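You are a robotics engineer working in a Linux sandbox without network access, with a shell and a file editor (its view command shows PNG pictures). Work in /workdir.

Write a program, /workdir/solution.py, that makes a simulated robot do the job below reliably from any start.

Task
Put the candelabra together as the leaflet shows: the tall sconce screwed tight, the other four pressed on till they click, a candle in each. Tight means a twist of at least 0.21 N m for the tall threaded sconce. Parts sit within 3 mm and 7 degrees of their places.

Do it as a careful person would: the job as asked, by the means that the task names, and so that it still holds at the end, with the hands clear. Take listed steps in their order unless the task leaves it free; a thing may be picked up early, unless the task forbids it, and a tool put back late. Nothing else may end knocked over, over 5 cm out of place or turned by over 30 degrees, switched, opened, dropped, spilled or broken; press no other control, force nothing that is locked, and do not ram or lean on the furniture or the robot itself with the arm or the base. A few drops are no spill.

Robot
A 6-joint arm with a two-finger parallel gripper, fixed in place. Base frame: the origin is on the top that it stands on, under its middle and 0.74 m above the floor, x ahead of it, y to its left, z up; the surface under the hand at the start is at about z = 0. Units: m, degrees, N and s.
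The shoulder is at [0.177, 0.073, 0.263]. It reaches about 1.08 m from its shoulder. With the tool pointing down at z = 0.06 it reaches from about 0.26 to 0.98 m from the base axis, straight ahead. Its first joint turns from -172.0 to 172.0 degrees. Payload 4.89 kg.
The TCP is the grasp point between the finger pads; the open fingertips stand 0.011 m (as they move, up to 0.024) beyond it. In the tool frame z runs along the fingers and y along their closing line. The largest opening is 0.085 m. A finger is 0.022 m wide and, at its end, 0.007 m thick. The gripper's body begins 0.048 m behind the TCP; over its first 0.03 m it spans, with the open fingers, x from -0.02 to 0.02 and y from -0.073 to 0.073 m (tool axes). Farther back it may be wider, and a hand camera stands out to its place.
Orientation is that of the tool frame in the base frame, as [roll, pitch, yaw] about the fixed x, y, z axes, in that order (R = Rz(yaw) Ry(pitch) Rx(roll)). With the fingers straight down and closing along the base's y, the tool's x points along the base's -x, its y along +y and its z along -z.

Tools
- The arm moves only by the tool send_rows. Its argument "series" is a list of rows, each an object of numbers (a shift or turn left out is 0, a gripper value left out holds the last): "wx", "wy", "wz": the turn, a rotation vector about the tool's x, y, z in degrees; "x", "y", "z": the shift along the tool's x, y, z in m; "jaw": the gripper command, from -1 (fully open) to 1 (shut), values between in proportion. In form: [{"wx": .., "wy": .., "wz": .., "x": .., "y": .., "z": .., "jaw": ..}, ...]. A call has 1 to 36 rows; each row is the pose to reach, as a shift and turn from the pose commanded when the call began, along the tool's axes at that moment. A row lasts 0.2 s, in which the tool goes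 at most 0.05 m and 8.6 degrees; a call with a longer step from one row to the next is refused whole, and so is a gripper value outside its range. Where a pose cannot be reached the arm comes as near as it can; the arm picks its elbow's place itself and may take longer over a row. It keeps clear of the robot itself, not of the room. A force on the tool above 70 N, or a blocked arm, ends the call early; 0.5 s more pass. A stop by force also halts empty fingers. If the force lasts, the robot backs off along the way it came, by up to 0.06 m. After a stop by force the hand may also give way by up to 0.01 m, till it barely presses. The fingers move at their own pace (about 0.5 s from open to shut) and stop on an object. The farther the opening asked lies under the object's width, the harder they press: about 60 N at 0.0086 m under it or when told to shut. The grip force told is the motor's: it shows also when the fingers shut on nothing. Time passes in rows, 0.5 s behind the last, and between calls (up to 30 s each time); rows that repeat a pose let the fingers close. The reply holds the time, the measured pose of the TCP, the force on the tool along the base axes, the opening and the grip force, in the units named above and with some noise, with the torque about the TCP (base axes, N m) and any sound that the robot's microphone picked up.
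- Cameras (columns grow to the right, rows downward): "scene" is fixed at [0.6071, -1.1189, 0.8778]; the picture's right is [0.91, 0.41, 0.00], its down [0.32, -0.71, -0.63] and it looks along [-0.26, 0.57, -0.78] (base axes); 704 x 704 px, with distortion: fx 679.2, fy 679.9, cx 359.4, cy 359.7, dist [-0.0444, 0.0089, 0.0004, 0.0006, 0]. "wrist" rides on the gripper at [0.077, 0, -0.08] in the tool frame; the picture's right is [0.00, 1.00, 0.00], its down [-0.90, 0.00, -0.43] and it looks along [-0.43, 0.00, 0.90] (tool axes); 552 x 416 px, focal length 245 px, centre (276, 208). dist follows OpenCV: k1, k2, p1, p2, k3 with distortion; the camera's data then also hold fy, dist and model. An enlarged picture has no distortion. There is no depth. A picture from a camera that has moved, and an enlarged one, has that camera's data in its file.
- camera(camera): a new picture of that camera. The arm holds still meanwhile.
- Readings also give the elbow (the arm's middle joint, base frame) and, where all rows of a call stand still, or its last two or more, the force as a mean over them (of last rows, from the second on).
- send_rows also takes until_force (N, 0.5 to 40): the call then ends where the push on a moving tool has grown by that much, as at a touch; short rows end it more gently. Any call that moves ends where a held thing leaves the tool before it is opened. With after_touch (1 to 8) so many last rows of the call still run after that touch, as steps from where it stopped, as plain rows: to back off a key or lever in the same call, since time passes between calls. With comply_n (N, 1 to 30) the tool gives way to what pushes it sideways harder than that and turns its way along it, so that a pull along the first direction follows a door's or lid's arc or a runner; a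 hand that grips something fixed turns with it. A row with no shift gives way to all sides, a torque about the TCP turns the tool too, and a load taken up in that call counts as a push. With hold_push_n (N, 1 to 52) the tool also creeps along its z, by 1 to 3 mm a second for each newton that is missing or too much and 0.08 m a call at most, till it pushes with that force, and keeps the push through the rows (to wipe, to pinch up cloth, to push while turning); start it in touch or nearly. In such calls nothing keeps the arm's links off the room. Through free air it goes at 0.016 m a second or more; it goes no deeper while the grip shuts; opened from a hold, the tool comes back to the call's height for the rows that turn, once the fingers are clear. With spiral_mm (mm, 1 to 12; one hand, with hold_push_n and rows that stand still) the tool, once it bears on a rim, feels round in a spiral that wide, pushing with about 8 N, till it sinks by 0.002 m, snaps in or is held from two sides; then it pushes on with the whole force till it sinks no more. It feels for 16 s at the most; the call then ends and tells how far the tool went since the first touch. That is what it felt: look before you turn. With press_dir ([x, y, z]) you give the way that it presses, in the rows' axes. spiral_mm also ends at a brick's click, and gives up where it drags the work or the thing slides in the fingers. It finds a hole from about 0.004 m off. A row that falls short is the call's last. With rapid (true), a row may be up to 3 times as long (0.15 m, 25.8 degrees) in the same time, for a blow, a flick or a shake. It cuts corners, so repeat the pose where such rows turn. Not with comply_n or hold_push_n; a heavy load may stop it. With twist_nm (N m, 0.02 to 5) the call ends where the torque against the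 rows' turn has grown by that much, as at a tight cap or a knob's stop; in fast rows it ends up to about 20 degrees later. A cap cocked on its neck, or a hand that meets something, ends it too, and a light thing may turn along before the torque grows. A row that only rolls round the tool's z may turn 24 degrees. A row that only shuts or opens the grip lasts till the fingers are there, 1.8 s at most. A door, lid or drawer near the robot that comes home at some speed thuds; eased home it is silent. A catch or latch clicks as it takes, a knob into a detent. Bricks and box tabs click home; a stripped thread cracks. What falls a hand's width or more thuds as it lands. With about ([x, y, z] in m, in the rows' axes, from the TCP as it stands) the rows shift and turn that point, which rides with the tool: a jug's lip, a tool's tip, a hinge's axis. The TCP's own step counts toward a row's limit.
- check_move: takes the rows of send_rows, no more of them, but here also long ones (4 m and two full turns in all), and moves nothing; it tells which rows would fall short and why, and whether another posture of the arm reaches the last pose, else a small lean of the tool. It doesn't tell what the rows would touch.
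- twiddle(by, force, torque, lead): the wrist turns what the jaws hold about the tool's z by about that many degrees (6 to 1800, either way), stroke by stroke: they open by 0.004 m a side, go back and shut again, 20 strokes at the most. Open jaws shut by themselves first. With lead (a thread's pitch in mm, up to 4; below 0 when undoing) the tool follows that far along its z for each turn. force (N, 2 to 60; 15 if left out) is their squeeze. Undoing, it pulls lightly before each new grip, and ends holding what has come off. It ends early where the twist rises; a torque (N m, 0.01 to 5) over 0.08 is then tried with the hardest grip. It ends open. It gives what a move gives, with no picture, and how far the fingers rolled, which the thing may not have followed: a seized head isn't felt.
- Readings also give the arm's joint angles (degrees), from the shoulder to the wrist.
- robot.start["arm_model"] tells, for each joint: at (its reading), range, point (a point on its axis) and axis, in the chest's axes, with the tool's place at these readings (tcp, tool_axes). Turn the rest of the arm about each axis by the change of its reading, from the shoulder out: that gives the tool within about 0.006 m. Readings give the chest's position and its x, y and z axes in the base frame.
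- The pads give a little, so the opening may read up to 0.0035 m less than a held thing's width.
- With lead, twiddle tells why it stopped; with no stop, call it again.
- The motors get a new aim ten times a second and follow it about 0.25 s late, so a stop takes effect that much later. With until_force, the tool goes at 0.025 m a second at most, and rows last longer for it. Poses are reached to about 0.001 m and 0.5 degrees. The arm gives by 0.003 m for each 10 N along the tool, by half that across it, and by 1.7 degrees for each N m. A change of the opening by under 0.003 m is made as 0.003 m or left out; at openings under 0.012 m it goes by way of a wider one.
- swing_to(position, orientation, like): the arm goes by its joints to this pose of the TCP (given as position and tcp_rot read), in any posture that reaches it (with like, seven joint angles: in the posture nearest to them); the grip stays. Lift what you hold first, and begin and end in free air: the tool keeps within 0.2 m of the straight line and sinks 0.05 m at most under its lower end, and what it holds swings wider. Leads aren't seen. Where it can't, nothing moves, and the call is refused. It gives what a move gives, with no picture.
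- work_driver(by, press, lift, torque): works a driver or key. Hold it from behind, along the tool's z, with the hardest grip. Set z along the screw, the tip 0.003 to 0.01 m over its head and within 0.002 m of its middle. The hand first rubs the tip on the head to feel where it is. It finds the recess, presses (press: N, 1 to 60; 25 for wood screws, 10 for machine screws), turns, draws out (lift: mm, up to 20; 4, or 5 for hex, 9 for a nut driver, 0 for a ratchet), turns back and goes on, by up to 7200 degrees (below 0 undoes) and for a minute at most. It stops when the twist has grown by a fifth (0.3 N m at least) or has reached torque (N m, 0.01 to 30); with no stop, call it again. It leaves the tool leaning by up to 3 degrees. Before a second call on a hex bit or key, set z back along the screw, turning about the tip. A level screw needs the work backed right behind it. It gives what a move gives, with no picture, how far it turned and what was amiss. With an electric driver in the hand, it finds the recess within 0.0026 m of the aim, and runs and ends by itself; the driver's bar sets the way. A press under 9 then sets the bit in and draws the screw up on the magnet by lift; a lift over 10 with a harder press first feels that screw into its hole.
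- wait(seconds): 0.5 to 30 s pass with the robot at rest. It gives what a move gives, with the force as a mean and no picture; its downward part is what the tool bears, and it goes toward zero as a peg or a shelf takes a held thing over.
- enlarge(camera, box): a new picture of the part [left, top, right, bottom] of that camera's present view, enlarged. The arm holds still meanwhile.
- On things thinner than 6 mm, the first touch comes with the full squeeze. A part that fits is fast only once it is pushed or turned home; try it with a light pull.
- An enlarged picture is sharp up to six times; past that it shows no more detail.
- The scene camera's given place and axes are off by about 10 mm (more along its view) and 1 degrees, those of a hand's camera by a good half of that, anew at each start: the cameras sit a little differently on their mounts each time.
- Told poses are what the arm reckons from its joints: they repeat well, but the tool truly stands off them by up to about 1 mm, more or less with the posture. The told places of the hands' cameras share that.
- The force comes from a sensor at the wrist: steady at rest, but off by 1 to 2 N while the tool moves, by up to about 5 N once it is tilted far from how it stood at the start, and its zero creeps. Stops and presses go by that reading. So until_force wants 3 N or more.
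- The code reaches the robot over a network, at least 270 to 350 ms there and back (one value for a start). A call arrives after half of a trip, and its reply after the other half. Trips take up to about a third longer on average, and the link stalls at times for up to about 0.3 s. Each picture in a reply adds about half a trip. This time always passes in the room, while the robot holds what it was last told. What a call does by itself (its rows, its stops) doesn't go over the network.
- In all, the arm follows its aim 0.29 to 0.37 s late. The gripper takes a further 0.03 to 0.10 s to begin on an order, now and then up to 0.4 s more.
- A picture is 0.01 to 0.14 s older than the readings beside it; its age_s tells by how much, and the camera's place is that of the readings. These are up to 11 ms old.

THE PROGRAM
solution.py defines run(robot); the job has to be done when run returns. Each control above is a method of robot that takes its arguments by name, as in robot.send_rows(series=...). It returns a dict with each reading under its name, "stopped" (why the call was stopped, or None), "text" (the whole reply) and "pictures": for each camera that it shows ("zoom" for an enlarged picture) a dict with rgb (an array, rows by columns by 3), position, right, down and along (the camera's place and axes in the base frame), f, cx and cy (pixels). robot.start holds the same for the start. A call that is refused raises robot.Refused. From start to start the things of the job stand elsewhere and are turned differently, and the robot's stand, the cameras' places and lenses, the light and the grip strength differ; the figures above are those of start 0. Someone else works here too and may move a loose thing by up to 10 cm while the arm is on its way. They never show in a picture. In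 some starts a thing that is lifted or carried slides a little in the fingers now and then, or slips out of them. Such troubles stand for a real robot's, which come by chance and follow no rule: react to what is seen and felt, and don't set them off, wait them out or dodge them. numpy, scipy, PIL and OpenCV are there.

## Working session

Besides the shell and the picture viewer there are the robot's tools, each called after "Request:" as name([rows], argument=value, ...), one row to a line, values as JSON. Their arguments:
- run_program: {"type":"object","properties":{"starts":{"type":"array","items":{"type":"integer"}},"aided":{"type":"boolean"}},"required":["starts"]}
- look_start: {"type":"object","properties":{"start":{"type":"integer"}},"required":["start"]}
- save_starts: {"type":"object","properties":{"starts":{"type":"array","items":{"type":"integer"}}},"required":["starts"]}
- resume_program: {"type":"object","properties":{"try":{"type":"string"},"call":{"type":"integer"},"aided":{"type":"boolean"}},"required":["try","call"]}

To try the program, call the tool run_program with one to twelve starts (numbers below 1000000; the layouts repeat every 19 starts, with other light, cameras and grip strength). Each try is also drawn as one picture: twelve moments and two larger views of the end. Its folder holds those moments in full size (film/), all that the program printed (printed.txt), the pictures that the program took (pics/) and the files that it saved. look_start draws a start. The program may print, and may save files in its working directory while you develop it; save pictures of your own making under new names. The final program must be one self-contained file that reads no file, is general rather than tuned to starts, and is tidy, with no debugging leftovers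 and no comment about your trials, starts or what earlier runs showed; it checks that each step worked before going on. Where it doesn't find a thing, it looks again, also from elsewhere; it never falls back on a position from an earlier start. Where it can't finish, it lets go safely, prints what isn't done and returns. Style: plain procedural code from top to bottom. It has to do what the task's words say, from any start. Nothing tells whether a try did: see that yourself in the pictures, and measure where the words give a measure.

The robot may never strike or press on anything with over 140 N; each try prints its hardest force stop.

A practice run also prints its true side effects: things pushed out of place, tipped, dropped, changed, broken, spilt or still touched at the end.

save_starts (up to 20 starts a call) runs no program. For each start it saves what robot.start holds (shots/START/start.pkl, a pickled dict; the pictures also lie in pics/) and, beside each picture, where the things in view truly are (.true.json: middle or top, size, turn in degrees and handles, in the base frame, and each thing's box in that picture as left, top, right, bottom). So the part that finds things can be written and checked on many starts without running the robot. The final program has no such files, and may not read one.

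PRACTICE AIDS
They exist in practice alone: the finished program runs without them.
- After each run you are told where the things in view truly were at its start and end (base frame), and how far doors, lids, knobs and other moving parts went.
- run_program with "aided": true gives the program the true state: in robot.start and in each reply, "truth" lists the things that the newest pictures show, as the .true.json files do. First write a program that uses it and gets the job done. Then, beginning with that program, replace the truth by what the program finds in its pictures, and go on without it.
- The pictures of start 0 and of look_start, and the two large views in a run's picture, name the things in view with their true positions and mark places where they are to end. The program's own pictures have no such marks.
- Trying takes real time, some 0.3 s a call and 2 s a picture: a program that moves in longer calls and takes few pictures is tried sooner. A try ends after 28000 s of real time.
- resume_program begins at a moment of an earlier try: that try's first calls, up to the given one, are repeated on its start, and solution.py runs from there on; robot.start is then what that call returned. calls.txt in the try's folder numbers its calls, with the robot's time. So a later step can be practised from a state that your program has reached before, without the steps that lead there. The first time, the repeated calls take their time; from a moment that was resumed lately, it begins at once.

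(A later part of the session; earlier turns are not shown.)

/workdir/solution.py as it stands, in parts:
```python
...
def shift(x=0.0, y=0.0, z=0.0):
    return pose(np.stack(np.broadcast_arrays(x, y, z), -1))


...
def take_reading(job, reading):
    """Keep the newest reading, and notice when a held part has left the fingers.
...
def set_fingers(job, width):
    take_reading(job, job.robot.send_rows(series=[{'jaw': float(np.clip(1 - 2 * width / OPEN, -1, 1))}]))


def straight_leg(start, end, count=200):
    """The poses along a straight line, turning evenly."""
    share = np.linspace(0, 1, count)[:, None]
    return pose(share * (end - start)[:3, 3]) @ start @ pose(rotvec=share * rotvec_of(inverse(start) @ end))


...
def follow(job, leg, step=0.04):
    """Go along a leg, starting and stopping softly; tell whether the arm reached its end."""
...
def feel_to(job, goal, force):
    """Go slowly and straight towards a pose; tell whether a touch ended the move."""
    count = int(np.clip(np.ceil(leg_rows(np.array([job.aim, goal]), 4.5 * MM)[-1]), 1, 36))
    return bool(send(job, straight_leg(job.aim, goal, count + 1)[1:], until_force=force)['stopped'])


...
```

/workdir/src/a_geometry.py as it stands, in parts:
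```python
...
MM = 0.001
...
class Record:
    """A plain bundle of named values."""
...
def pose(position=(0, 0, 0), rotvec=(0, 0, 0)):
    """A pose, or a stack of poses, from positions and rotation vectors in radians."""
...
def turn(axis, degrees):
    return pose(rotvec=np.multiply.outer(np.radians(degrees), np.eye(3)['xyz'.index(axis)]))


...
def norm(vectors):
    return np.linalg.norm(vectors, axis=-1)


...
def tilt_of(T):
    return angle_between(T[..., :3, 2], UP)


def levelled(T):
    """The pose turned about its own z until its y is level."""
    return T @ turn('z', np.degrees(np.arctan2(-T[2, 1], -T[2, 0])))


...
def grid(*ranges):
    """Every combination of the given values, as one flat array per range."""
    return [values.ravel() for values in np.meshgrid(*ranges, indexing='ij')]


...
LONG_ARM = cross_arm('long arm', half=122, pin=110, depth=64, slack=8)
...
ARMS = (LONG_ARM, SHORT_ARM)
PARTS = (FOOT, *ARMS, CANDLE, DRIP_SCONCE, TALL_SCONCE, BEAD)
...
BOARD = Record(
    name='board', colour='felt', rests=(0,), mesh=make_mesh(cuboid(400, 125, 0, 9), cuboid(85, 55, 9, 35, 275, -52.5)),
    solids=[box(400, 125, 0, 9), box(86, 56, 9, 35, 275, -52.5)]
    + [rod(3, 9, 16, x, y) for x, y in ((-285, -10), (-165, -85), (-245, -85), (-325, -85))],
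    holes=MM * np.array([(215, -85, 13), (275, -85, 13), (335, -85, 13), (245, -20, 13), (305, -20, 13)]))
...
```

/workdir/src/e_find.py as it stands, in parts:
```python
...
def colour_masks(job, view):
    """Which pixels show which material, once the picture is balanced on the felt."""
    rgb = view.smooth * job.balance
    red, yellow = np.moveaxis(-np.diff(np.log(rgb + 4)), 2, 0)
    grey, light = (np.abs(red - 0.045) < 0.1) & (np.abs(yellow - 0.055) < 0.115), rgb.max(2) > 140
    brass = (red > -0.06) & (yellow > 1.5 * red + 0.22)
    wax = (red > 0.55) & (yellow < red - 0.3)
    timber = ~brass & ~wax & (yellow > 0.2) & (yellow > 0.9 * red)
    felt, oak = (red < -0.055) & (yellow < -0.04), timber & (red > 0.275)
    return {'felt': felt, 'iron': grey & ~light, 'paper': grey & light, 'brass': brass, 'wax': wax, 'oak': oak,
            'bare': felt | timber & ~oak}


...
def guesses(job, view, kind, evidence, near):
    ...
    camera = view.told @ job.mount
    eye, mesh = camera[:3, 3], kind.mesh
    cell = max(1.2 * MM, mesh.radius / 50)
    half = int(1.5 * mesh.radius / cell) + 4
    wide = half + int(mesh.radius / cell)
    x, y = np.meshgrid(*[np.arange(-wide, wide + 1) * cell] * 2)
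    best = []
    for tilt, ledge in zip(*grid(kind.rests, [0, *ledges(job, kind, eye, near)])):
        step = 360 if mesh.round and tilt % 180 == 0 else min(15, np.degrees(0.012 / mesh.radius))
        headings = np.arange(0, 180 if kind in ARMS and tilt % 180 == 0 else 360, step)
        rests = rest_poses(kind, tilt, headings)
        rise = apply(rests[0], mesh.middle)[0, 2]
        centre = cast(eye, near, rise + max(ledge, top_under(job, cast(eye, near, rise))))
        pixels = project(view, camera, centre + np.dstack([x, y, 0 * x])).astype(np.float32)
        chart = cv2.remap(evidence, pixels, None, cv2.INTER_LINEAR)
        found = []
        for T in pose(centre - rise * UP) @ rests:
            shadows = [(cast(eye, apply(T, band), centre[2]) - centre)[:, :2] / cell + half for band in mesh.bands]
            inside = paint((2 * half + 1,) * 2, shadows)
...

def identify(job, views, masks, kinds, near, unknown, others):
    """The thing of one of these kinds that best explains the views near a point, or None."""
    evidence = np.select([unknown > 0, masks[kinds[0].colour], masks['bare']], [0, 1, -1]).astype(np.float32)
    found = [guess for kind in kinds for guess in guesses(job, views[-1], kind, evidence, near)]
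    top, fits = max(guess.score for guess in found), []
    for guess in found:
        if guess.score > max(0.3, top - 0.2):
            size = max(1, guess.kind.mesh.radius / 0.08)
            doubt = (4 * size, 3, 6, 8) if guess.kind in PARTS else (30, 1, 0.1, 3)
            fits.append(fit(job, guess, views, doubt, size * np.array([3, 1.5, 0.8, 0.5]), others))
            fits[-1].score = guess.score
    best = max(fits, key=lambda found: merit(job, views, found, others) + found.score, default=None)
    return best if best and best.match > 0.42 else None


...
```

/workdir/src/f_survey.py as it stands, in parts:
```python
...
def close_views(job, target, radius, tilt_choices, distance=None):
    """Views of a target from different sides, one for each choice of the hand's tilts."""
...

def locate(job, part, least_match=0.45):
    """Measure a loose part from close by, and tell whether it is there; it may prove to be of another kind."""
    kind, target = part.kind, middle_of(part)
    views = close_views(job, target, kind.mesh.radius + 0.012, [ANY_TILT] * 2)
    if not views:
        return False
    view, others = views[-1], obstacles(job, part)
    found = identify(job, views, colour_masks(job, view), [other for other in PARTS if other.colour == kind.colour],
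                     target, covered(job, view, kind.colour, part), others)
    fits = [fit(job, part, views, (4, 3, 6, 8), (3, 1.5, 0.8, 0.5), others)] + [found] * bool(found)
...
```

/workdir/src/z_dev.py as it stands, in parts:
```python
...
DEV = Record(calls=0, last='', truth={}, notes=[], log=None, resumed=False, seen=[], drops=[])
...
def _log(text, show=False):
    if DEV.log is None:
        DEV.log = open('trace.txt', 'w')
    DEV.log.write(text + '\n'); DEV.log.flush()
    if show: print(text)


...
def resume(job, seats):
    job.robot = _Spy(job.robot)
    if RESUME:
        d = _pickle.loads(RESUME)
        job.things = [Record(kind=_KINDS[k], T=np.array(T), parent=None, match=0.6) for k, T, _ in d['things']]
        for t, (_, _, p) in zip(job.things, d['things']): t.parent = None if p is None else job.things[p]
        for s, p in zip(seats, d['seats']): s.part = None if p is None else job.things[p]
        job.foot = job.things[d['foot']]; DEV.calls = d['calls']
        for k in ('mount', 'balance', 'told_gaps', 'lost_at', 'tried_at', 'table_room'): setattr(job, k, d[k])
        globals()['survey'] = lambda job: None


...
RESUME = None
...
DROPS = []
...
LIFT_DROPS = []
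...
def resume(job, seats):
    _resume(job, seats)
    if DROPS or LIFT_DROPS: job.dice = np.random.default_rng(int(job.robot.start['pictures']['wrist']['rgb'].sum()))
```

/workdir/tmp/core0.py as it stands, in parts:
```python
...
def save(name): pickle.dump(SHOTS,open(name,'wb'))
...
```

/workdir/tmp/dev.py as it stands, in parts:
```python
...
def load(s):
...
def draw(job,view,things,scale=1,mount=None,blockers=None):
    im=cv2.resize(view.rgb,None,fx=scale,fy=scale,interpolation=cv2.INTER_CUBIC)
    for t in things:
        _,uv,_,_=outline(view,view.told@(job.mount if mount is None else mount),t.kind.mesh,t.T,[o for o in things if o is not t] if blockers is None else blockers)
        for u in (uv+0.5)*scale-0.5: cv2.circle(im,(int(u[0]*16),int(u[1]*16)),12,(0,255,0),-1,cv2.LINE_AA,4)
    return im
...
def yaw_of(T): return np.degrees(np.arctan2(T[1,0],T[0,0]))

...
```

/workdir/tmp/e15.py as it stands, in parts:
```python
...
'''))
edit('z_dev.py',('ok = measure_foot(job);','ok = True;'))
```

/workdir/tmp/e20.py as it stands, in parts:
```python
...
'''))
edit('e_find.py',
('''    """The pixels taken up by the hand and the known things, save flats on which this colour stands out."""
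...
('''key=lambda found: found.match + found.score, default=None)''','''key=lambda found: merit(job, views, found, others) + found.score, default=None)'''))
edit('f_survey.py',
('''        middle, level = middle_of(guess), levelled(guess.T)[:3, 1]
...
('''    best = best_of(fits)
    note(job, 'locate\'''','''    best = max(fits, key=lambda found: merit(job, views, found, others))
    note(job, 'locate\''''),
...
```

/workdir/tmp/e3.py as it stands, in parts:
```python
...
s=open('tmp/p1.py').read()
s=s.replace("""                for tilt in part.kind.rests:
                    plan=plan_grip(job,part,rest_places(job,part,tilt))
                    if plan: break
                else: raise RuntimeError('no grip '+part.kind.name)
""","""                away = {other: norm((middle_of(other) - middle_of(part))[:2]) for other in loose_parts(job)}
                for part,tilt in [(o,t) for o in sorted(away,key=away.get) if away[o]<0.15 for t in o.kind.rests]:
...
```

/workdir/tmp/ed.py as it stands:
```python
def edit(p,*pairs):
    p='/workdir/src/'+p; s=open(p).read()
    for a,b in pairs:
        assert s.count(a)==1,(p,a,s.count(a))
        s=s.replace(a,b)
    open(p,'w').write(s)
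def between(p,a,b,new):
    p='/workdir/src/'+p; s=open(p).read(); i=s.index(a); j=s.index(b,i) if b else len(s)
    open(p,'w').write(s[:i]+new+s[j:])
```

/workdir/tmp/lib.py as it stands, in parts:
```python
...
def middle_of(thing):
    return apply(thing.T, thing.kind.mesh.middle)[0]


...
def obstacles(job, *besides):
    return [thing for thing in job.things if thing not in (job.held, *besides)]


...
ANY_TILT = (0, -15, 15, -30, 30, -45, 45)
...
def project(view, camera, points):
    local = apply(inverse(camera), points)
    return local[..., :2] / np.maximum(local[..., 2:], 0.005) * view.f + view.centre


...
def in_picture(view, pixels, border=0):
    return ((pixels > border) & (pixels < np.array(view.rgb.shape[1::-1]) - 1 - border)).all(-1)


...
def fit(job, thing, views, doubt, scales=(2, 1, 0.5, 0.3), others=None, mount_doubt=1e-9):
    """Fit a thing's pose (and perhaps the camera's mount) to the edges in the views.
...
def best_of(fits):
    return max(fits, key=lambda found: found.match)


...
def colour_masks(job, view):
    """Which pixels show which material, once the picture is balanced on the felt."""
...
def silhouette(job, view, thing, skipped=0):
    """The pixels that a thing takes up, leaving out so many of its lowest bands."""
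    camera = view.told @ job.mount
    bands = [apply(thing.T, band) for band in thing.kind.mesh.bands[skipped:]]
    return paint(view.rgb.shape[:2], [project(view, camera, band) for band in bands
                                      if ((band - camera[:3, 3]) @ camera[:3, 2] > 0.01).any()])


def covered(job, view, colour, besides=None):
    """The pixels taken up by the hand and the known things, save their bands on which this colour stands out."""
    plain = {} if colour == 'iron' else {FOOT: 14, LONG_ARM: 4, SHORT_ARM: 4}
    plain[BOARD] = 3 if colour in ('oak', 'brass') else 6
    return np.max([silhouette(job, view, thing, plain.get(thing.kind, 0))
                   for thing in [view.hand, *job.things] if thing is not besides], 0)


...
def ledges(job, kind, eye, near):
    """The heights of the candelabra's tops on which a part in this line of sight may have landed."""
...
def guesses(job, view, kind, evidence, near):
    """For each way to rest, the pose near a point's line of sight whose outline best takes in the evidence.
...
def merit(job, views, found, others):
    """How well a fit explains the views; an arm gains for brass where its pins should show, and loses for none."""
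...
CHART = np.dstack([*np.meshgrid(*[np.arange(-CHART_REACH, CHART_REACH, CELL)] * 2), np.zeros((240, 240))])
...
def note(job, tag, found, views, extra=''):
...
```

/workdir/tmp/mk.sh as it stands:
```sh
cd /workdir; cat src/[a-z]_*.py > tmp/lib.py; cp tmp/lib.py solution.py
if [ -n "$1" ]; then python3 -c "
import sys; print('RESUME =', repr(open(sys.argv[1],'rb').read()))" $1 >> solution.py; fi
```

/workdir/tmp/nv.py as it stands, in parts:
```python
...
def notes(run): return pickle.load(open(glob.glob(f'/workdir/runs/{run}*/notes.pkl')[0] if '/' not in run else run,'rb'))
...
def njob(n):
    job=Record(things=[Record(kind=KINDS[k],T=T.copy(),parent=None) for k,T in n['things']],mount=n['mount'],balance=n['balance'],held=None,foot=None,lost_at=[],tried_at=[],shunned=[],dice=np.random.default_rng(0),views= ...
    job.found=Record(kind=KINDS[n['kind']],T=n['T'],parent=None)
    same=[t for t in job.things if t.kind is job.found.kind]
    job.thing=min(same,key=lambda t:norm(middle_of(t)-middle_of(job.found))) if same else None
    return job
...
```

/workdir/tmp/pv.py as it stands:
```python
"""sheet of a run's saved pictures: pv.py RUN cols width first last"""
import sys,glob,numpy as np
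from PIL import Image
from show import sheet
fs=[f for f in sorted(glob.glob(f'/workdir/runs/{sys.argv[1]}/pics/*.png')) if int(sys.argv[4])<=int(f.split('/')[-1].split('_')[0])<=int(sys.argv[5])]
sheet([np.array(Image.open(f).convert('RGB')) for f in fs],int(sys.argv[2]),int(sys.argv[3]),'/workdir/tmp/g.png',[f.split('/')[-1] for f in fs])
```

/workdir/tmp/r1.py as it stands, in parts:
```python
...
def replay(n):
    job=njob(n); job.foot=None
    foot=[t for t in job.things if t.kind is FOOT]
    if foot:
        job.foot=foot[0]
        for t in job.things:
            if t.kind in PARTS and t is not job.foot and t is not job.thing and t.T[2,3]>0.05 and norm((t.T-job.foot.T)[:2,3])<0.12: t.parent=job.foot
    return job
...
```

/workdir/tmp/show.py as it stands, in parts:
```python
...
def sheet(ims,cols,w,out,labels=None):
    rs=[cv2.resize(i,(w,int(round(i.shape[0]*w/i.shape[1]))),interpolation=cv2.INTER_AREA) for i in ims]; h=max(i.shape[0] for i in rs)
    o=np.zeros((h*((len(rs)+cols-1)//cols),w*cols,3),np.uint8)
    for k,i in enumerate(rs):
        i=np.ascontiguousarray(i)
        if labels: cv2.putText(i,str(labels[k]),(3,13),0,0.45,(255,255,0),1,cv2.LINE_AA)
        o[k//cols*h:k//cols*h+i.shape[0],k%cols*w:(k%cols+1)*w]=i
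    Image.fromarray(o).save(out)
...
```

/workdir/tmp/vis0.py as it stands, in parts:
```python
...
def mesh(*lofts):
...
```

```bash
cd /workdir; cat > tmp/r2.py <<'E'
from r1 import *
run,k=sys.argv[1],int(sys.argv[2]); n=notes(run)[k]; job=replay(n); part=job.thing; view=job.views[-1]; others=obstacles(job,part)
masks=colour_masks(job,view); unk=covered(job,view,part.kind.colour,part)
ev=np.select([unk>0,masks[part.kind.colour],masks['bare']],[0,1,-1]).astype(np.float32)
print([ (t['centre'],t['tilt'],t['yaw']) for t in n['truth'] if KIND.get(t['name']) is part.kind], middle_of(part), ledges(job,part.kind,(view.told@job.mount)[:3,3],middle_of(part)))
gs=guesses(job,view,part.kind,ev,middle_of(part)); gs.sort(key=lambda g:-g.score); ims=[np.uint8(np.dstack([ev*120+120]*3))]; labs=['ev']
for g in gs[:int(sys.argv[3])]:
    size=max(1,g.kind.mesh.radius/0.08); f=fit(job,g,job.views,(4*size,3,6,8),size*np.array([3,1.5,.8,.5]),others)
    print('%.2f'%g.score,(middle_of(g)/MM).round(),round(tilt_of(g.T)),round(yaw_of(g.T)),'->',(middle_of(f)/MM).round(),round(tilt_of(f.T)),round(yaw_of(f.T)),'m%.2f merit %.2f'%(f.match,merit(job,job.views,f,others)))
    if len(ims)<4: ims.append(draw(job,view,[g])); labs.append('g')
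sheet(ims,4,380,'tmp/g.png',labs)
E
python3 tmp/r2.py 046_start82 21 8; cp tmp/g.png tmp/g2.png; python3 tmp/r2.py 046_start84 34 14; python3 -c "
from PIL import Image; import numpy as np
Image.fromarray(np.vstack([np.array(Image.open('/workdir/tmp/'+f)) for f in ('g2.png','g.png')])).save('/workdir/tmp/g.png')"
```

```text
[([0.624, -0.437, 0.012], 90, 108.0)] [ 0.63 -0.44  0.01] []
0.12 [ 631. -434.   12.] 90 106 -> [ 632. -434.   16.] 78 108 m0.65 merit 0.40
0.11 [ 627. -434.   12.] 90 -75 -> [ 625. -436.    8.] 89 -74 m0.49 merit 0.57
0.00 [ 517. -554.    9.] 0 129 -> [ 518. -555.    8.] 1 130 m0.07 merit 0.03
0.00 [ 517. -549.    9.] 145 -58 -> [ 520. -553.    9.] 145 -54 m0.09 merit 0.09
0.00 [ 517. -542.    9.] 180 129 -> [ 515. -540.    8.] 179 128 m0.02 merit 0.02
0.00 [ 517. -537.    9.] 145 129 -> [ 514. -536.    9.] 146 132 m0.04 merit -0.02
-0.15 [ 750. -483.    9.] 180 34 -> [ 755. -480.    9.] 180 34 m0.10 merit 0.10
-0.15 [ 750. -483.    9.] 0 34 -> [ 754. -480.    9.] 3 34 m0.10 merit -0.04
[([0.248, -0.484, 0.047], 154, 56.0)] [ 0.26 -0.49  0.02] [np.float64(0.02), np.float64(0.03), np.float64(0.07), np.float64(0.08), np.float64(0.11), np.float64(0.13)]
0.71 [ 234. -483.   18.] 180 46 -> [ 236. -481.   19.] 176 48 m0.31 merit 0.31
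0.71 [ 237. -483.   29.] 0 46 -> [ 238. -481.   29.] 4 48 m0.27 merit -0.03
0.70 [ 234. -481.   18.] 0 46 -> [ 235. -480.   22.] 5 47 m0.27 merit -0.03
0.69 [ 237. -484.   29.] 180 46 -> [ 238. -482.   26.] 176 48 m0.29 merit 0.29
0.69 [ 237. -486.   29.] 145 46 -> [ 239. -484.   29.] 159 48 m0.28 merit 0.28
0.68 [ 236. -483.   18.] 145 46 -> [ 237. -482.   20.] 161 48 m0.30 merit 0.30
0.68 [ 239. -486.   39.] 0 46 -> [ 240. -482.   37.] 2 48 m0.27 merit -0.03
0.68 [ 240. -488.   39.] 145 46 -> [ 240. -488.   38.] 156 48 m0.26 merit 0.26
0.66 [ 234. -481.   18.] 145 -129 -> [ 235. -479.   21.] 159 -132 m0.37 merit 0.37
0.65 [ 240. -486.   39.] 180 46 -> [ 241. -485.   36.] 179 47 m0.28 merit 0.28
0.63 [ 236. -483.   29.] 145 -129 -> [ 237. -481.   27.] 158 -131 m0.37 merit 0.37
0.58 [ 239. -484.   39.] 145 -129 -> [ 242. -482.   40.] 154 -127 m0.39 merit 0.39
0.49 [ 233. -483.   21.] 90 46 -> [ 236. -483.   24.] 77 48 m0.21 merit -0.06
0.48 [ 238. -483.   32.] 90 46 -> [ 240. -482.   33.] 82 48 m0.26 merit 0.06
```

View /workdir/tmp/g.png

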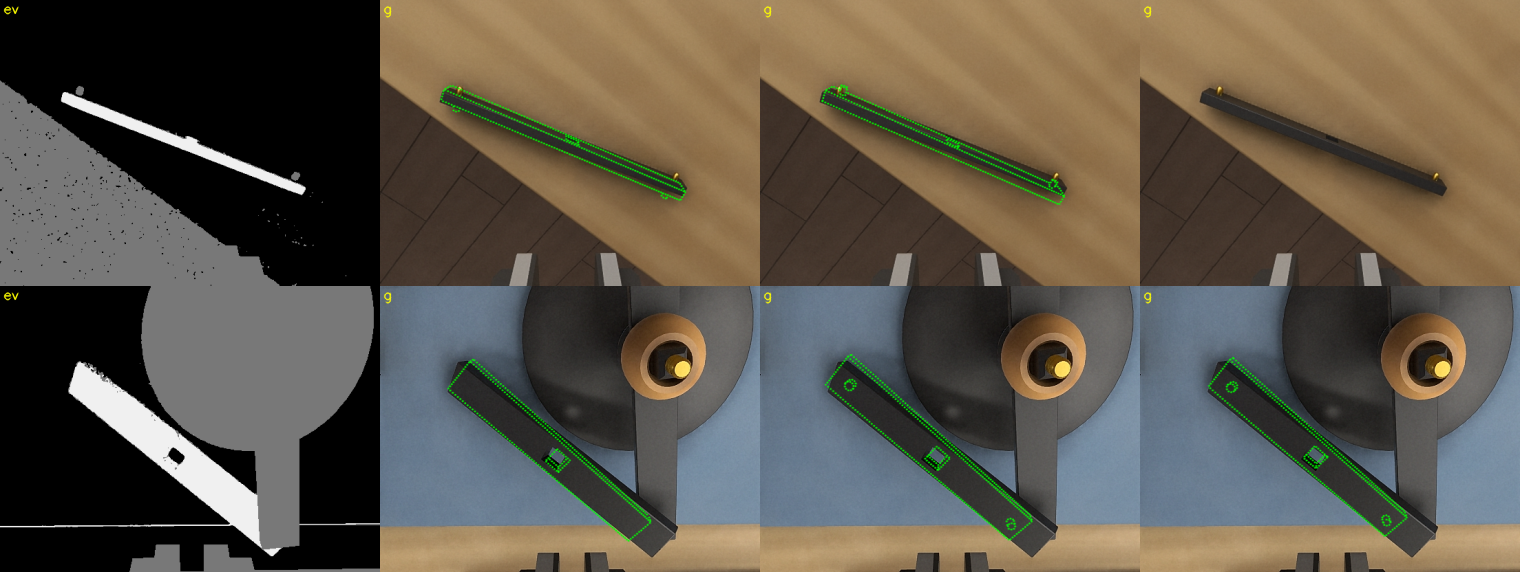

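```bash
cd /workdir; cat > tmp/r3.py <<'E'
from nv import *
# brightness of timber pixels in the surveys, and of the arm's face
for f in sorted(glob.glob('/workdir/runs/04[34]_*/notes.pkl')):
    n=[n for n in pickle.load(open(f,'rb')) if n['tag']=='survey'][0]; job=njob(n); vals=[]; felt=[]
    for v in job.views[1:]:
        m=colour_masks(job,v); b=(v.smooth*job.balance).max(2)
        cam=v.told@job.mount; px=project(v,cam,CHART[n['table']>0.03]); px=np.int32(px[in_picture(v,px)])
        sel=np.zeros(b.shape,bool); sel[px[:,1],px[:,0]]=1
        vals+=list(b[sel&m['bare']&~m['felt']]); felt+=list(b[m['felt']])
    print(f.split('/')[-2],np.percentile(vals,[0.2,1,5,50]).round(),np.percentile(felt,[0.2,1,5,50]).round(),end=' | ')
n=notes('046_start82')[21]; job=njob(n)
for v in job.views:
    T=pose([0.624,-0.437,0.012])@turn('z',108)@turn('x',90)@pose([0,0,-0.005]); s=silhouette(job,v,Record(kind=LONG_ARM,T=T))>0; m=colour_masks(job,v)
    b=(v.smooth*job.balance).max(2); print('\nface',np.percentile(b[s&m['bare']],[5,25,50,75]).round(),(s&m['bare']).sum()/s.sum())
E
python3 tmp/r3.py
```

```text
043_start70 [ 60.  87. 113. 161.] [ 41.  61.  80. 139.] | 043_start71 [ 35.  86. 111. 161.] [ 45.  57.  83. 143.] | 043_start72 [ 40. 102. 140. 172.] [ 62.  77. 101. 145.] | 043_start73 [ 24.  75. 103. 155.] [ 48.  58.  85. 130.] | 043_start74 [ 31.  84. 111. 168.] [ 37.  61.  86. 149.] | 043_start75 [ 32.  84. 113. 172.] [ 54.  65.  96. 152.] | 043_start76 [ 28.  79. 111. 158.] [ 28.  60.  85. 143.] | 043_start77 [ 26.  76. 105. 159.] [ 49.  60.  92. 143.] | 043_start78 [ 49.  82. 123. 161.] [ 40.  65.  92. 135.] | 043_start79 [ 59.  83. 105. 149.] [ 34.  61.  90. 137.] | 043_start80 [ 86.  95. 123. 159.] [ 57.  69.  91. 138.] | 043_start82 [ 76.  88. 114. 148.] [ 54.  64.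  84. 126.] | 044_start84 [ 77.  99. 121. 158.] [ 48.  62.  91. 141.] | 044_start85 [ 66.  80. 111. 165.] [ 34.  62.  89. 146.] | 044_start86 [ 80.  94. 129. 169.] [ 56.  69.  92. 145.] | 044_start87 [ 47.  82. 107. 168.] [ 34.  60.  86. 141.] | 044_start88 [ 80. 102. 128. 165.] [ 56.  68.  91. 142.] | 044_start89 [ 36.  95. 130. 167.] [ 48.  64.  85. 145.] | 044_start90 [ 85.  99. 127. 189.] [ 31.  66.  97. 163.] | 044_start91 [107. 125. 146. 174.] [ 57.  70.  99. 144.] | 044_start92 [ 29.  74. 107. 154.] [ 36.  58.  84. 136.] | 044_start93 [ 43.  76. 105. 148.] [ 33.  55.  79. 131.] | 044_start94 [ 60.  81. 110. 164.] [ 34.  59.  87. 144.] | 044_start95 [ 75.  88. 111. 152.] [ 52.  63.  85. 134.] | 
face [ 27.  29.  30. 118.] 0.3622015378389316

face [ 48.  51.  66. 100.] 0.4749126053876208
```

```bash
cd /workdir; cat > tmp/e21.py <<'E'
from ed import *
edit('e_find.py',
('''    grey, light = (np.abs(red - 0.045) < 0.1) & (np.abs(yellow - 0.055) < 0.115), rgb.max(2) > 140
''','''    grey = (np.abs(red - 0.045) < 0.1) & (np.abs(yellow - 0.055) < 0.115)
    dark, light = rgb.max(2) < 65, rgb.max(2) > 140
'''),
("""'bare': felt | timber & ~oak}""","""'bare': felt | timber & ~oak & ~dark}"""),
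('''def identify(job, views, masks, kinds, near, unknown, others):
''','''def identify(job, views, masks, kinds, near, unknown, others, least_match=0.42):
'''),
('''    top, fits = max(guess.score for guess in found), []
    for guess in found:
        if guess.score > max(0.3, top - 0.2):
''','''    found, fits = sorted(found, key=lambda guess: -guess.score), []
    for guess in found[:16]:
        if guess.score > max(0.3, found[0].score - 0.2):
'''),
('''best.match > 0.42 else''','''best.match > least_match else'''))
between('f_survey.py','def locate(','''    note(job, 'locate\'''','''def nudged(job, guess, views, others):
    """Fits that begin nearer to the camera than the guess, or farther, and leaning more, or less."""
    middle, level = middle_of(guess), levelled(guess.T @ turn('y', 90 * (guess.kind in ARMS)))[:3, 1]
    ray = (views[-1].told[:3, 3] - middle) / norm(views[-1].told[:3, 3] - middle)
    scales = max(1, guess.kind.mesh.radius / 0.06) * np.array([3, 1.5, 0.8])
    starts = [pose(middle + nearer * ray, tipped * level) @ pose(-middle) @ guess.T
              for nearer, tipped in zip(*grid([-0.006, 0.004, 0.014], np.radians([-15, 0, 15])))]
    return [fit(job, Record(kind=guess.kind, T=T), views, (6, 6, 10, 10), (*scales, 0.5), others) for T in starts]


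def locate(job, part, least_match=0.45):
    """Measure a loose part from close by, and tell whether it is there; it may prove to be of another kind."""
    kind, target = part.kind, middle_of(part)
    views = close_views(job, target, kind.mesh.radius + 0.012, [ANY_TILT] * 2)
    if not views:
        return False
    view, others = views[-1], obstacles(job, part)
    found = identify(job, views, colour_masks(job, view), [other for other in PARTS if other.colour == kind.colour],
                     target, covered(job, view, kind.colour, part), others, 0)
    fits = [fit(job, part, views, (4, 3, 6, 8), (3, 1.5, 0.8, 0.5), others)] + [found] * bool(found)
    for _ in range(3):
        if best_of(fits).match < 0.75:
            fits = [best_of([guess, *nudged(job, guess, views, others)]) for guess in fits]
    best = max(fits, key=lambda found: merit(job, views, found, others))
''')
E
cd tmp; python3 e21.py; cd ..; sh tmp/mk.sh
timeout 570 python3 tmp/r1.py ' arm' '046_start84' > tmp/o1.txt 2>&1 & timeout 570 python3 tmp/r1.py ' arm' '046_start82' '046_start77' '046_start87' 044_start88 > tmp/o2.txt 2>&1; wait; cat tmp/o1.txt; echo; cat tmp/o2.txt
```

```text
....046_start84 31 short arm False tilt 9/154 [-16.    0.6 -28.3] m0.41 pins 0.00 n2 19.2s  <<<<
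046_start84 32 short arm False tilt 8/154 [  7.5  -7.5 -29.2] m0.69 pins 0.00 n2 22.3s  <<<<
046_start84 33 short arm False tilt 10/154 [-13.3   3.4 -28.1] m0.42 pins 0.00 n2 20.9s  <<<<
046_start84 34 short arm True tilt 154/154 [-0.3 -0.2  0.6] m0.79 pins 0.00 n2 21.2s 
046_start84 38 short arm False tilt 12/154 [  3.7  -4.5 -26. ] m0.44 pins 0.00 n2 21.4s  <<<<
046_start84 39 short arm False tilt 9/154 [-12.7   7.  -29. ] m0.54 pins 0.00 n2 19.1s  <<<<
046_start84 40 short arm True tilt 154/154 [-0.2 -0.3  0.4] m0.82 pins 0.00 n2 22.6s 
046_start84 44 short arm False tilt 12/154 [  2.5  -6.2 -23.7] m0.44 pins 0.00 n2 22.0s  <<<<
046_start84 48 short arm True tilt 157/154 [-1.3  0.4  0.9] m0.76 pins 0.00 n2 23.4s 
046_start84 74 short arm True tilt 178/180 [ 0.5 -0.4 -0.3] m0.83 pins 0.00 n2 3.6s 

.044_start88 6 long arm True tilt 0/6 [-0.  -0.  -1.7] m0.73 pins 1.00 n2 7.8s  <<<<
.....046_start77 35 short arm True tilt 175/177 [0.5 0.7 0.5] m0.72 pins 0.00 n2 15.2s 
046_start77 38 short arm True tilt 179/180 [ 0.6  0.4 -0.4] m0.89 pins 0.00 n2 3.4s 
..046_start82 21 short arm True tilt 102/90 [ 12.1 -32.1   0.2] m0.65 pins 0.00 n2 6.4s  <<<<
.......046_start87 11 long arm True tilt 0/2 [0.8 0.9 3.5] m0.78 pins 1.00 n2 14.3s  <<<<
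...
```

```bash
cd /workdir; sed -i 's/^gs=guesses(job,view,part.kind,ev,middle_of(part));/gs=[g for kk in PARTS if kk.colour==part.kind.colour for g in guesses(job,view,kk,ev,middle_of(part))];/; s/print(.%.2f.%g.score,/print(g.kind.name,"%.2f"%g.score,/' tmp/r2.py; python3 tmp/r2.py 046_start82 21 10
```

```text
[([0.624, -0.437, 0.012], 90, 108.0)] [ 0.63 -0.44  0.01] []
short arm 0.51 [ 643. -467.   12.] 90 108 -> [ 643. -466.   16.] 77 108 m0.60 merit 0.36
long arm 0.41 [ 631. -434.   12.] 90 106 -> [ 632. -434.   16.] 78 108 m0.65 merit 0.40
short arm 0.40 [ 635. -467.   12.] 90 -75 -> [ 636. -469.   14.] 103 -72 m0.62 merit 0.60
long arm 0.36 [ 627. -434.   12.] 90 -75 -> [ 625. -436.    8.] 89 -74 m0.49 merit 0.57
short arm 0.12 [ 638. -470.    9.] 145 -75 -> [ 639. -469.   14.] 149 -73 m0.31 merit 0.31
long arm 0.09 [ 627. -436.    9.] 145 -75 -> [ 630. -435.   13.] 157 -72 m0.49 merit 0.49
short arm 0.03 [ 640. -470.    9.] 0 108 -> [ 642. -469.   17.] 12 108 m0.42 merit 0.12
short arm 0.01 [ 636. -470.    9.] 180 108 -> [ 643. -469.   10.] 168 108 m0.46 merit 0.46
short arm 0.01 [ 638. -468.    9.] 145 108 -> [ 641. -468.   12.] 129 108 m0.45 merit 0.42
long arm 0.00 [ 740. -338.    9.] 180 73 -> [ 734. -337.    7.] 172 74 m0.10 merit 0.10
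```

View /workdir/tmp/g.png

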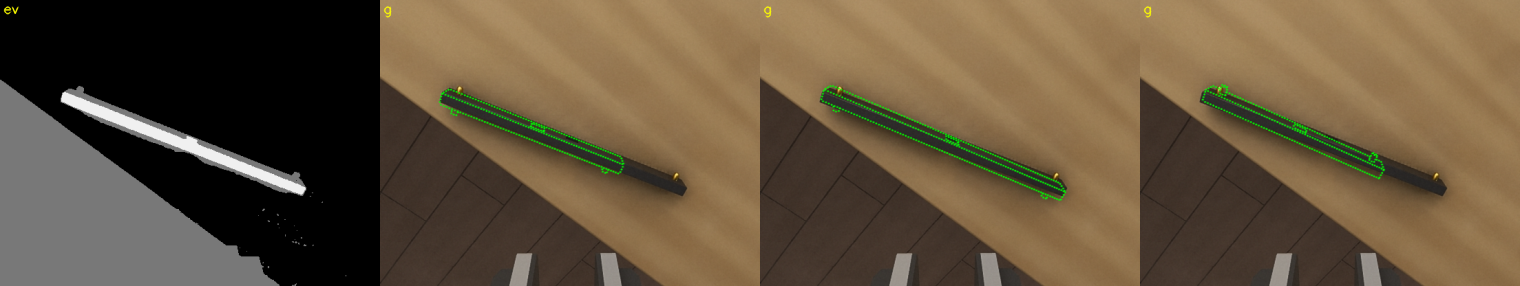

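```bash
cd /workdir; cat > tmp/e22.py <<'E'
from ed import *
edit('e_find.py',
('''        step = 360 if mesh.round and tilt % 180 == 0 else min(15, np.degrees(0.012 / mesh.radius))
        headings = np.arange(0, 180 if kind in ARMS and tilt % 180 == 0 else 360, step)
''','''        step = min(15, np.degrees((0.005 if kind in ARMS and tilt == 90 else 0.012) / mesh.radius))
        headings = np.arange(0, 360 if tilt % 180 or kind is BOARD else 1 if mesh.round else 180, step)
'''))
E
cd tmp; python3 e22.py; cd ..; sh tmp/mk.sh;  python3 tmp/r2.py 046_start82 21 6;  python3 tmp/r1.py ' arm' '046_start82'; grep "^# " runs/046_start80/trace.txt | sed -n 29,60p | cut -c1-100; python3 tmp/pv.py 046_start80 5 300 185 215
```

```text
[([0.624, -0.437, 0.012], 90, 108.0)] [ 0.63 -0.44  0.01] []
short arm 0.48 [ 623. -406.   12.] 90 109 -> [ 622. -402.   16.] 78 108 m0.54 merit 0.31
long arm 0.45 [ 631. -432.   12.] 90 107 -> [ 632. -434.   16.] 77 108 m0.65 merit 0.41
short arm 0.45 [ 616. -406.   12.] 90 -71 -> [ 615. -405.   15.] 102 -72 m0.55 merit 0.53
long arm 0.42 [ 624. -434.   12.] 90 -73 -> [ 626. -436.   15.] 103 -72 m0.68 merit 0.84
short arm 0.12 [ 638. -470.    9.] 145 -75 -> [ 639. -469.   14.] 149 -73 m0.31 merit 0.31
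long arm 0.09 [ 627. -436.    9.] 145 -75 -> [ 630. -435.   13.] 157 -72 m0.49 merit 0.49
..046_start82 21 long arm True tilt 103/90 [1.7 0.4 0.1] m0.68 pins 0.56 n2 6.9s  <<<<
......# 28 [157] 403s locate short arm at [ 219.6 -264.6   18.7] tilt 0.5 yaw -90.2 m0.65 s1.00 20 err [-0
# 29 [157] 403s rested short arm at [ 219.6 -264.6   17.5] tilt 0.0 yaw -90.3 m0.00 s0.00 1.2 err [-
# 30 [160] 414s second short arm at [ 219.6 -265.1   17.5] tilt 0.1 yaw -90.3 m0.55 s0.91 [ 0.1 -0.5
# 31 [182] 472s foot foot at [ 305.9 -461.6   70. ] tilt 0.0 yaw -8.8 m0.72 s0.42 [-0.7 -0.8  9.4] e
# 32 [238] 646s foot foot at [ 306.  -461.7   69.8] tilt 0.0 yaw -8.8 m0.68 s0.43 [-0.7 -0.8  9.4] e
# 33 [295] 835s foot foot at [ 305.8 -461.7   69.9] tilt 0.0 yaw -8.8 m0.71 s0.42 [-0.7 -0.8  9.4] e
# 34 [352] 1013s foot foot at [ 305.8 -461.6   70. ] tilt 0.0 yaw -8.8 m0.67 s0.42 [-0.7 -0.8  9.4] 
# 35 [411] 1202s foot foot at [ 306.  -461.7   69.9] tilt 0.0 yaw -8.8 m0.71 s0.43 [-0.7 -0.8  9.4] 
# 36 [468] 1389s foot foot at [ 305.9 -461.6   70. ] tilt 0.0 yaw -8.8 m0.68 s0.46 [-0.7 -0.8  9.4] 
# 37 [476] 1424s locate short arm at [63.3 86.6  6.7] tilt 25.7 yaw 2.1 m0.35 s1.00 10 err [-393.7  
# 38 [484] 1449s locate long arm at [238.1 161.3  15.1] tilt 13.2 yaw -0.1 m0.37 s0.97 10 err [-67.9
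# 39 [540] 1614s foot foot at [ 305.8 -461.7   69.9] tilt 0.0 yaw -8.9 m0.71 s0.47 [-0.7 -0.8  9.4] 
# 40 [550] 1655s locate short arm at [161.2 248.4   1.3] tilt 3.4 yaw 0.0 m0.31 s1.00 10 err [-295.8
```

```bash
cd /workdir; for s in 77 80 82 84; do grep -A3 -E "DROP (short|long) arm" runs/046_start$s/trace.txt | tail -4 | cut -c1-110; ls runs/046_start$s/check*.pkl | tr '\n' ' '; echo; done
cat > tmp/e23.py <<'E'
from ed import *
edit('z_dev.py',
("""        job.foot = job.things[d['foot']]; DEV.calls = d['calls']
""","""        job.foot = job.things[d['foot']]; DEV.calls = d['calls']; job.foot_place = job.foot.T
"""))
open('/workdir/src/z_dev.py','a').write('''
SEAT_DROPS = []
_go_to = go_to
def go_to(job, goal):
    _go_to(job, goal)
    if job.held and job.held.kind.name in SEAT_DROPS and job.foot and norm((job.held.T - job.foot.T)[:2, 3]) < 0.115 and job.held.T[2, 3] > 0.11:
        SEAT_DROPS.remove(job.held.kind.name)
        a, r = job.dice.uniform(0, 2 * np.pi), job.dice.choice([0, 0.002, 0.005, 0.01, 0.016])
        feel_to(job, shift(r * np.cos(a), r * np.sin(a), -job.dice.uniform(0, 0.05)) @ job.aim, 4)
        lost, job.held = job.held, None
        _log('## DROP %s at %s off %.0f' % (lost.kind.name, middle_of(lost) / MM, r / MM), True)
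        set_fingers(job, job.held_width + 0.012); job.held = None
        follow(job, straight_leg(job.aim, shift(z=0.04) @ job.aim)); set_fingers(job, 0); job.held = lost
        take_reading(job, job.reading)
''')
edit('z_dev.py',("if DROPS or LIFT_DROPS:","if DROPS or LIFT_DROPS or SEAT_DROPS:"))
E
cd tmp; python3 e23.py; cd ..; sh tmp/mk.sh runs/046_start77/check3.pkl; echo "STOP_AFTER = 4" >> solution.py
```

```text
## DROP short arm at [ 403.8 -475.2  204.6]
 215  547.5 send n1  jaw0.15 -> p[ 403.6 -475.2  222.1] r[-179.9    0.1  -12.1] f[-0.9 -0.5 -0.3] t[0.06, -0.1
 216  548.9 send n1  jaw1.00 -> p[ 403.6 -475.2  222.1] r[-179.9    0.1  -12.1] f[-0.9 -0.5  0.1] t[0.07, -0.2
 217  550.2 send n1  jaw0.81 -> p[ 403.6 -475.2  222. ] r[-179.9    0.1  -12.1] f[-0.9 -0.6  0.1] t[0.11, -0.1
runs/046_start77/check1.pkl runs/046_start77/check2.pkl runs/046_start77/check3.pkl runs/046_start77/check4.pkl runs/046_start77/check5.pkl 
## DROP short arm at [ 415.2 -234.5  170.3]
 167  432.6 send n1  jaw0.15 -> p[ 415.7 -237.6  188.7] r[179.9  -7.1  99.8] f[-0.8  0.8  0.3] t[-0.12, -0.12,
 168  434.0 send n1  jaw1.00 -> p[ 415.7 -237.6  188.7] r[179.9  -7.1  99.8] f[-0.8  0.8  0.5] t[-0.13, -0.1, 
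 169  435.4 send n1  jaw0.81 -> p[ 415.6 -237.5  188.8] r[179.9  -7.1  99.8] f[-0.8  0.8  0.5] t[-0.15, -0.13,
runs/046_start80/check1.pkl runs/046_start80/check2.pkl runs/046_start80/check3.pkl 
## DROP long arm at [ 516.2 -461.6  176.4]
  85  207.9 send n1  jaw0.15 -> p[ 517.7 -467.5  195.2] r[-179.8  -14.5  106.5] f[-0.6  0.2 -1.1] t[0.04, -0.0
  86  209.2 send n1  jaw1.00 -> p[ 517.7 -467.5  195.2] r[-179.8  -14.5  106.5] f[-0.6  0.2 -0.8] t[0.02, -0.0
  87  210.4 send n1  jaw0.81 -> p[ 517.7 -467.5  195.2] r[-179.8  -14.5  106.5] f[-0.6  0.2 -0.9] t[0.03, -0.0
runs/046_start82/check1.pkl 
## DROP short arm at [ 295.4 -505.7  179.8]
 147  365.4 send n1  jaw0.15 -> p[ 295.2 -505.7  198. ] r[-179.8   -0.1   95.4] f[ 0.6  1.3 -0.8] t[-0.21, 0.1
 148  367.0 send n1  jaw1.00 -> p[ 295.2 -505.7  197.9] r[-179.8   -0.1   95.4] f[ 0.5  1.2 -0.8] t[-0.2, 0.09
 149  368.4 send n1  jaw0.81 -> p[ 295.2 -505.7  197.9] r[-179.8   -0.1   95.4] f[ 0.5  1.3 -0.7] t[-0.19, 0.1
runs/046_start84/check1.pkl runs/046_start84/check2.pkl runs/046_start84/check3.pkl runs/046_start84/check4.pkl runs/046_start84/check5.pkl 
```

Request:
resume_program(try="046_start77", call=217, aided=true)

```text
start 77: the program crashed; ended at 553 s after 1 calls; force stops 0; side effects: none; picture: runs/048_start77/film.png
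truly, at the start (base frame, m): iron candelabra foot middle [0.433, -0.553, 0.068], turned 102.0 degrees; long cross arm middle [0.196, -0.853, 0.018], turned -108.0 degrees; short red candle middle [0.38, -0.335, 0.068], turned 90.0 degrees; short red candle middle [0.38, -0.275, 0.068], turned 90.0 degrees; short cross arm middle [0.2, -0.303, 0.018], turned -4.0 degrees; short red candle middle [0.38, -0.215, 0.068], turned 90.0 degrees; short red candle middle [0.315, -0.305, 0.068], turned 90.0 degrees; oak spacer bead middle [0.3, -0.75, 0.025], turned 90.0 degrees; short red candle middle [0.315, -0.245, 0.068], turned 90.0 degrees; drip sconce middle [0.309, -0.893, 0.026], turned 24.0 degrees; drip sconce middle [0.531, -0.773, 0.017], turned -59.0 degrees; drip sconce middle [0.443, -0.781, 0.017], turned 7.0 degrees; drip sconce middle [0.373, -0.743, 0.026], turned 124.0 degrees; tall threaded sconce middle [0.283, -0.657, 0.024], turned 109.0 degrees; blue felt board middle [0.295, -0.55, 0.018], turned 90.0 degrees
truly, at the end (base frame, m): iron candelabra foot middle [0.499, -0.5, 0.06], turned 75.0 degrees; long cross arm middle [0.498, -0.5, 0.065], turned -105.0 degrees; short red candle middle [0.38, -0.335, 0.068], turned 90.0 degrees; short red candle middle [0.38, -0.275, 0.068], turned 90.0 degrees; short cross arm middle [0.392, -0.412, 0.013], turned 11.0 degrees; short red candle middle [0.38, -0.215, 0.068], turned 90.0 degrees; short red candle middle [0.315, -0.305, 0.068], turned 90.0 degrees; oak spacer bead middle [0.499, -0.5, 0.082], turned 113.0 degrees; short red candle middle [0.315, -0.245, 0.068], turned 90.0 degrees; drip sconce middle [0.309, -0.893, 0.026], turned 24.0 degrees; drip sconce middle [0.531, -0.773, 0.017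], turned -59.0 degrees; drip sconce middle [0.443, -0.781, 0.017], turned 7.0 degrees; drip sconce middle [0.373, -0.743, 0.026], turned 124.0 degrees; tall threaded sconce middle [0.285, -0.656, 0.024], turned 22.0 degrees; blue felt board middle [0.295, -0.55, 0.018], turned 90.0 degrees; candelabra leaflet middle [0.023, -0.619, 0.133], turned 88.0 degrees
Traceback (most recent call last):
  File "solution.py", line 1776, in run
    try: _run2(robot)
         ~~~~~^^^^^^^
  File "solution.py", line 1731, in run
    _run(robot)
    ~~~~^^^^^^^
  File "solution.py", line 1626, in run
    seat.part = persist(job, fit_part, seat) if seat.on else persist(job, stand_foot)
                ~~~~~~~^^^^^^^^^^^^^^^^^^^^^
  File "solution.py", line 1586, in persist
    return step(job, *details)
  File "solution.py", line 1534, in fit_part
    part = find_part(job, seat.kind)
  File "solution.py", line 987, in find_part
    if not (measure_foot(job, part) if part.kind is FOOT else locate(job, part, least_match)):
                                                              ~~~~~~^^^^^^^^^^^^^^^^^^^^^^^^
  File "solution.py", line 937, in locate
    views = close_views(job, target, kind.mesh.radius + 0.012, [ANY_TILT] * 2)
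  File "solution.py", line 919, in close_views
    view = look_at(job, target, radius, distance, views, tilts)
  File "solution.py", line 609, in look_at
    return photograph(job, target, radius)
  File "solution.py", line 570, in photograph
    lens = job.robot.start['pictures']['wrist']
           ~~~~~~~~~~~~~~~~~~~~~~~~~~~^^^^^^^^^
KeyError: 'wrist'
```

```bash
cd /workdir; cat > tmp/e24.py <<'E'
from ed import *
edit('z_dev.py',
("""        d = _pickle.loads(RESUME)
""","""        d = _pickle.loads(RESUME)
        job.robot.start.setdefault('pictures', {}).update(job.robot.camera(camera='wrist')['pictures'])
"""))
E
cd tmp; python3 e24.py; cd ..; sh tmp/mk.sh runs/046_start77/check3.pkl; echo "STOP_AFTER = 4" >> solution.py
```

```text
(no output)
```

Request:
resume_program(try="046_start77", call=217, aided=true)

```text
start 77: the program ran to its end; ended at 1735 s after 378 calls; force stops 0; side effects: none; picture: runs/049_start77/film.png
truly, at the start (base frame, m): iron candelabra foot middle [0.433, -0.553, 0.068], turned 102.0 degrees; long cross arm middle [0.196, -0.853, 0.018], turned -108.0 degrees; short red candle middle [0.38, -0.335, 0.068], turned 90.0 degrees; short red candle middle [0.38, -0.275, 0.068], turned 90.0 degrees; short cross arm middle [0.2, -0.303, 0.018], turned -4.0 degrees; short red candle middle [0.38, -0.215, 0.068], turned 90.0 degrees; short red candle middle [0.315, -0.305, 0.068], turned 90.0 degrees; oak spacer bead middle [0.3, -0.75, 0.025], turned 90.0 degrees; short red candle middle [0.315, -0.245, 0.068], turned 90.0 degrees; drip sconce middle [0.309, -0.893, 0.026], turned 24.0 degrees; drip sconce middle [0.531, -0.773, 0.017], turned -59.0 degrees; drip sconce middle [0.443, -0.781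, 0.017], turned 7.0 degrees; drip sconce middle [0.373, -0.743, 0.026], turned 124.0 degrees; tall threaded sconce middle [0.283, -0.657, 0.024], turned 109.0 degrees; blue felt board middle [0.295, -0.55, 0.018], turned 90.0 degrees
truly, at the end (base frame, m): iron candelabra foot middle [0.499, -0.5, 0.06], turned 75.0 degrees; long cross arm middle [0.498, -0.5, 0.065], turned -105.0 degrees; short red candle middle [0.38, -0.335, 0.068], turned 90.0 degrees; short red candle middle [0.38, -0.275, 0.068], turned 90.0 degrees; short cross arm middle [0.498, -0.5, 0.107], turned 165.0 degrees; short red candle middle [0.38, -0.215, 0.068], turned 90.0 degrees; short red candle middle [0.315, -0.305, 0.068], turned 90.0 degrees; oak spacer bead middle [0.499, -0.5, 0.082], turned 113.0 degrees; short red candle middle [0.315, -0.245, 0.068], turned 90.0 degrees; drip sconce middle [0.309, -0.893, 0.026], turned 24.0 degrees; drip sconce middle [0.531, -0.773, 0.017], turned -59.0 degrees; drip sconce middle [0.443, -0.781, 0.017], turned 7.0 degrees; drip sconce middle [0.373, -0.743, 0.026], turned 124.0 degrees; tall threaded sconce middle [0.285, -0.656, 0.024], turned 22.0 degrees; blue felt board middle [0.295, -0.55, 0.018], turned 90.0 degrees
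Trying again: the short arm cannot be gripped for fitting.
Trying again: the fingers did not close on the short arm as they should.
Giving up: stop here.
Not fitted: tall sconce, drip sconce, drip sconce, drip sconce, drip sconce, candle, candle, candle, candle, candle.
time 1735 calls 578 cpu 251 None
```

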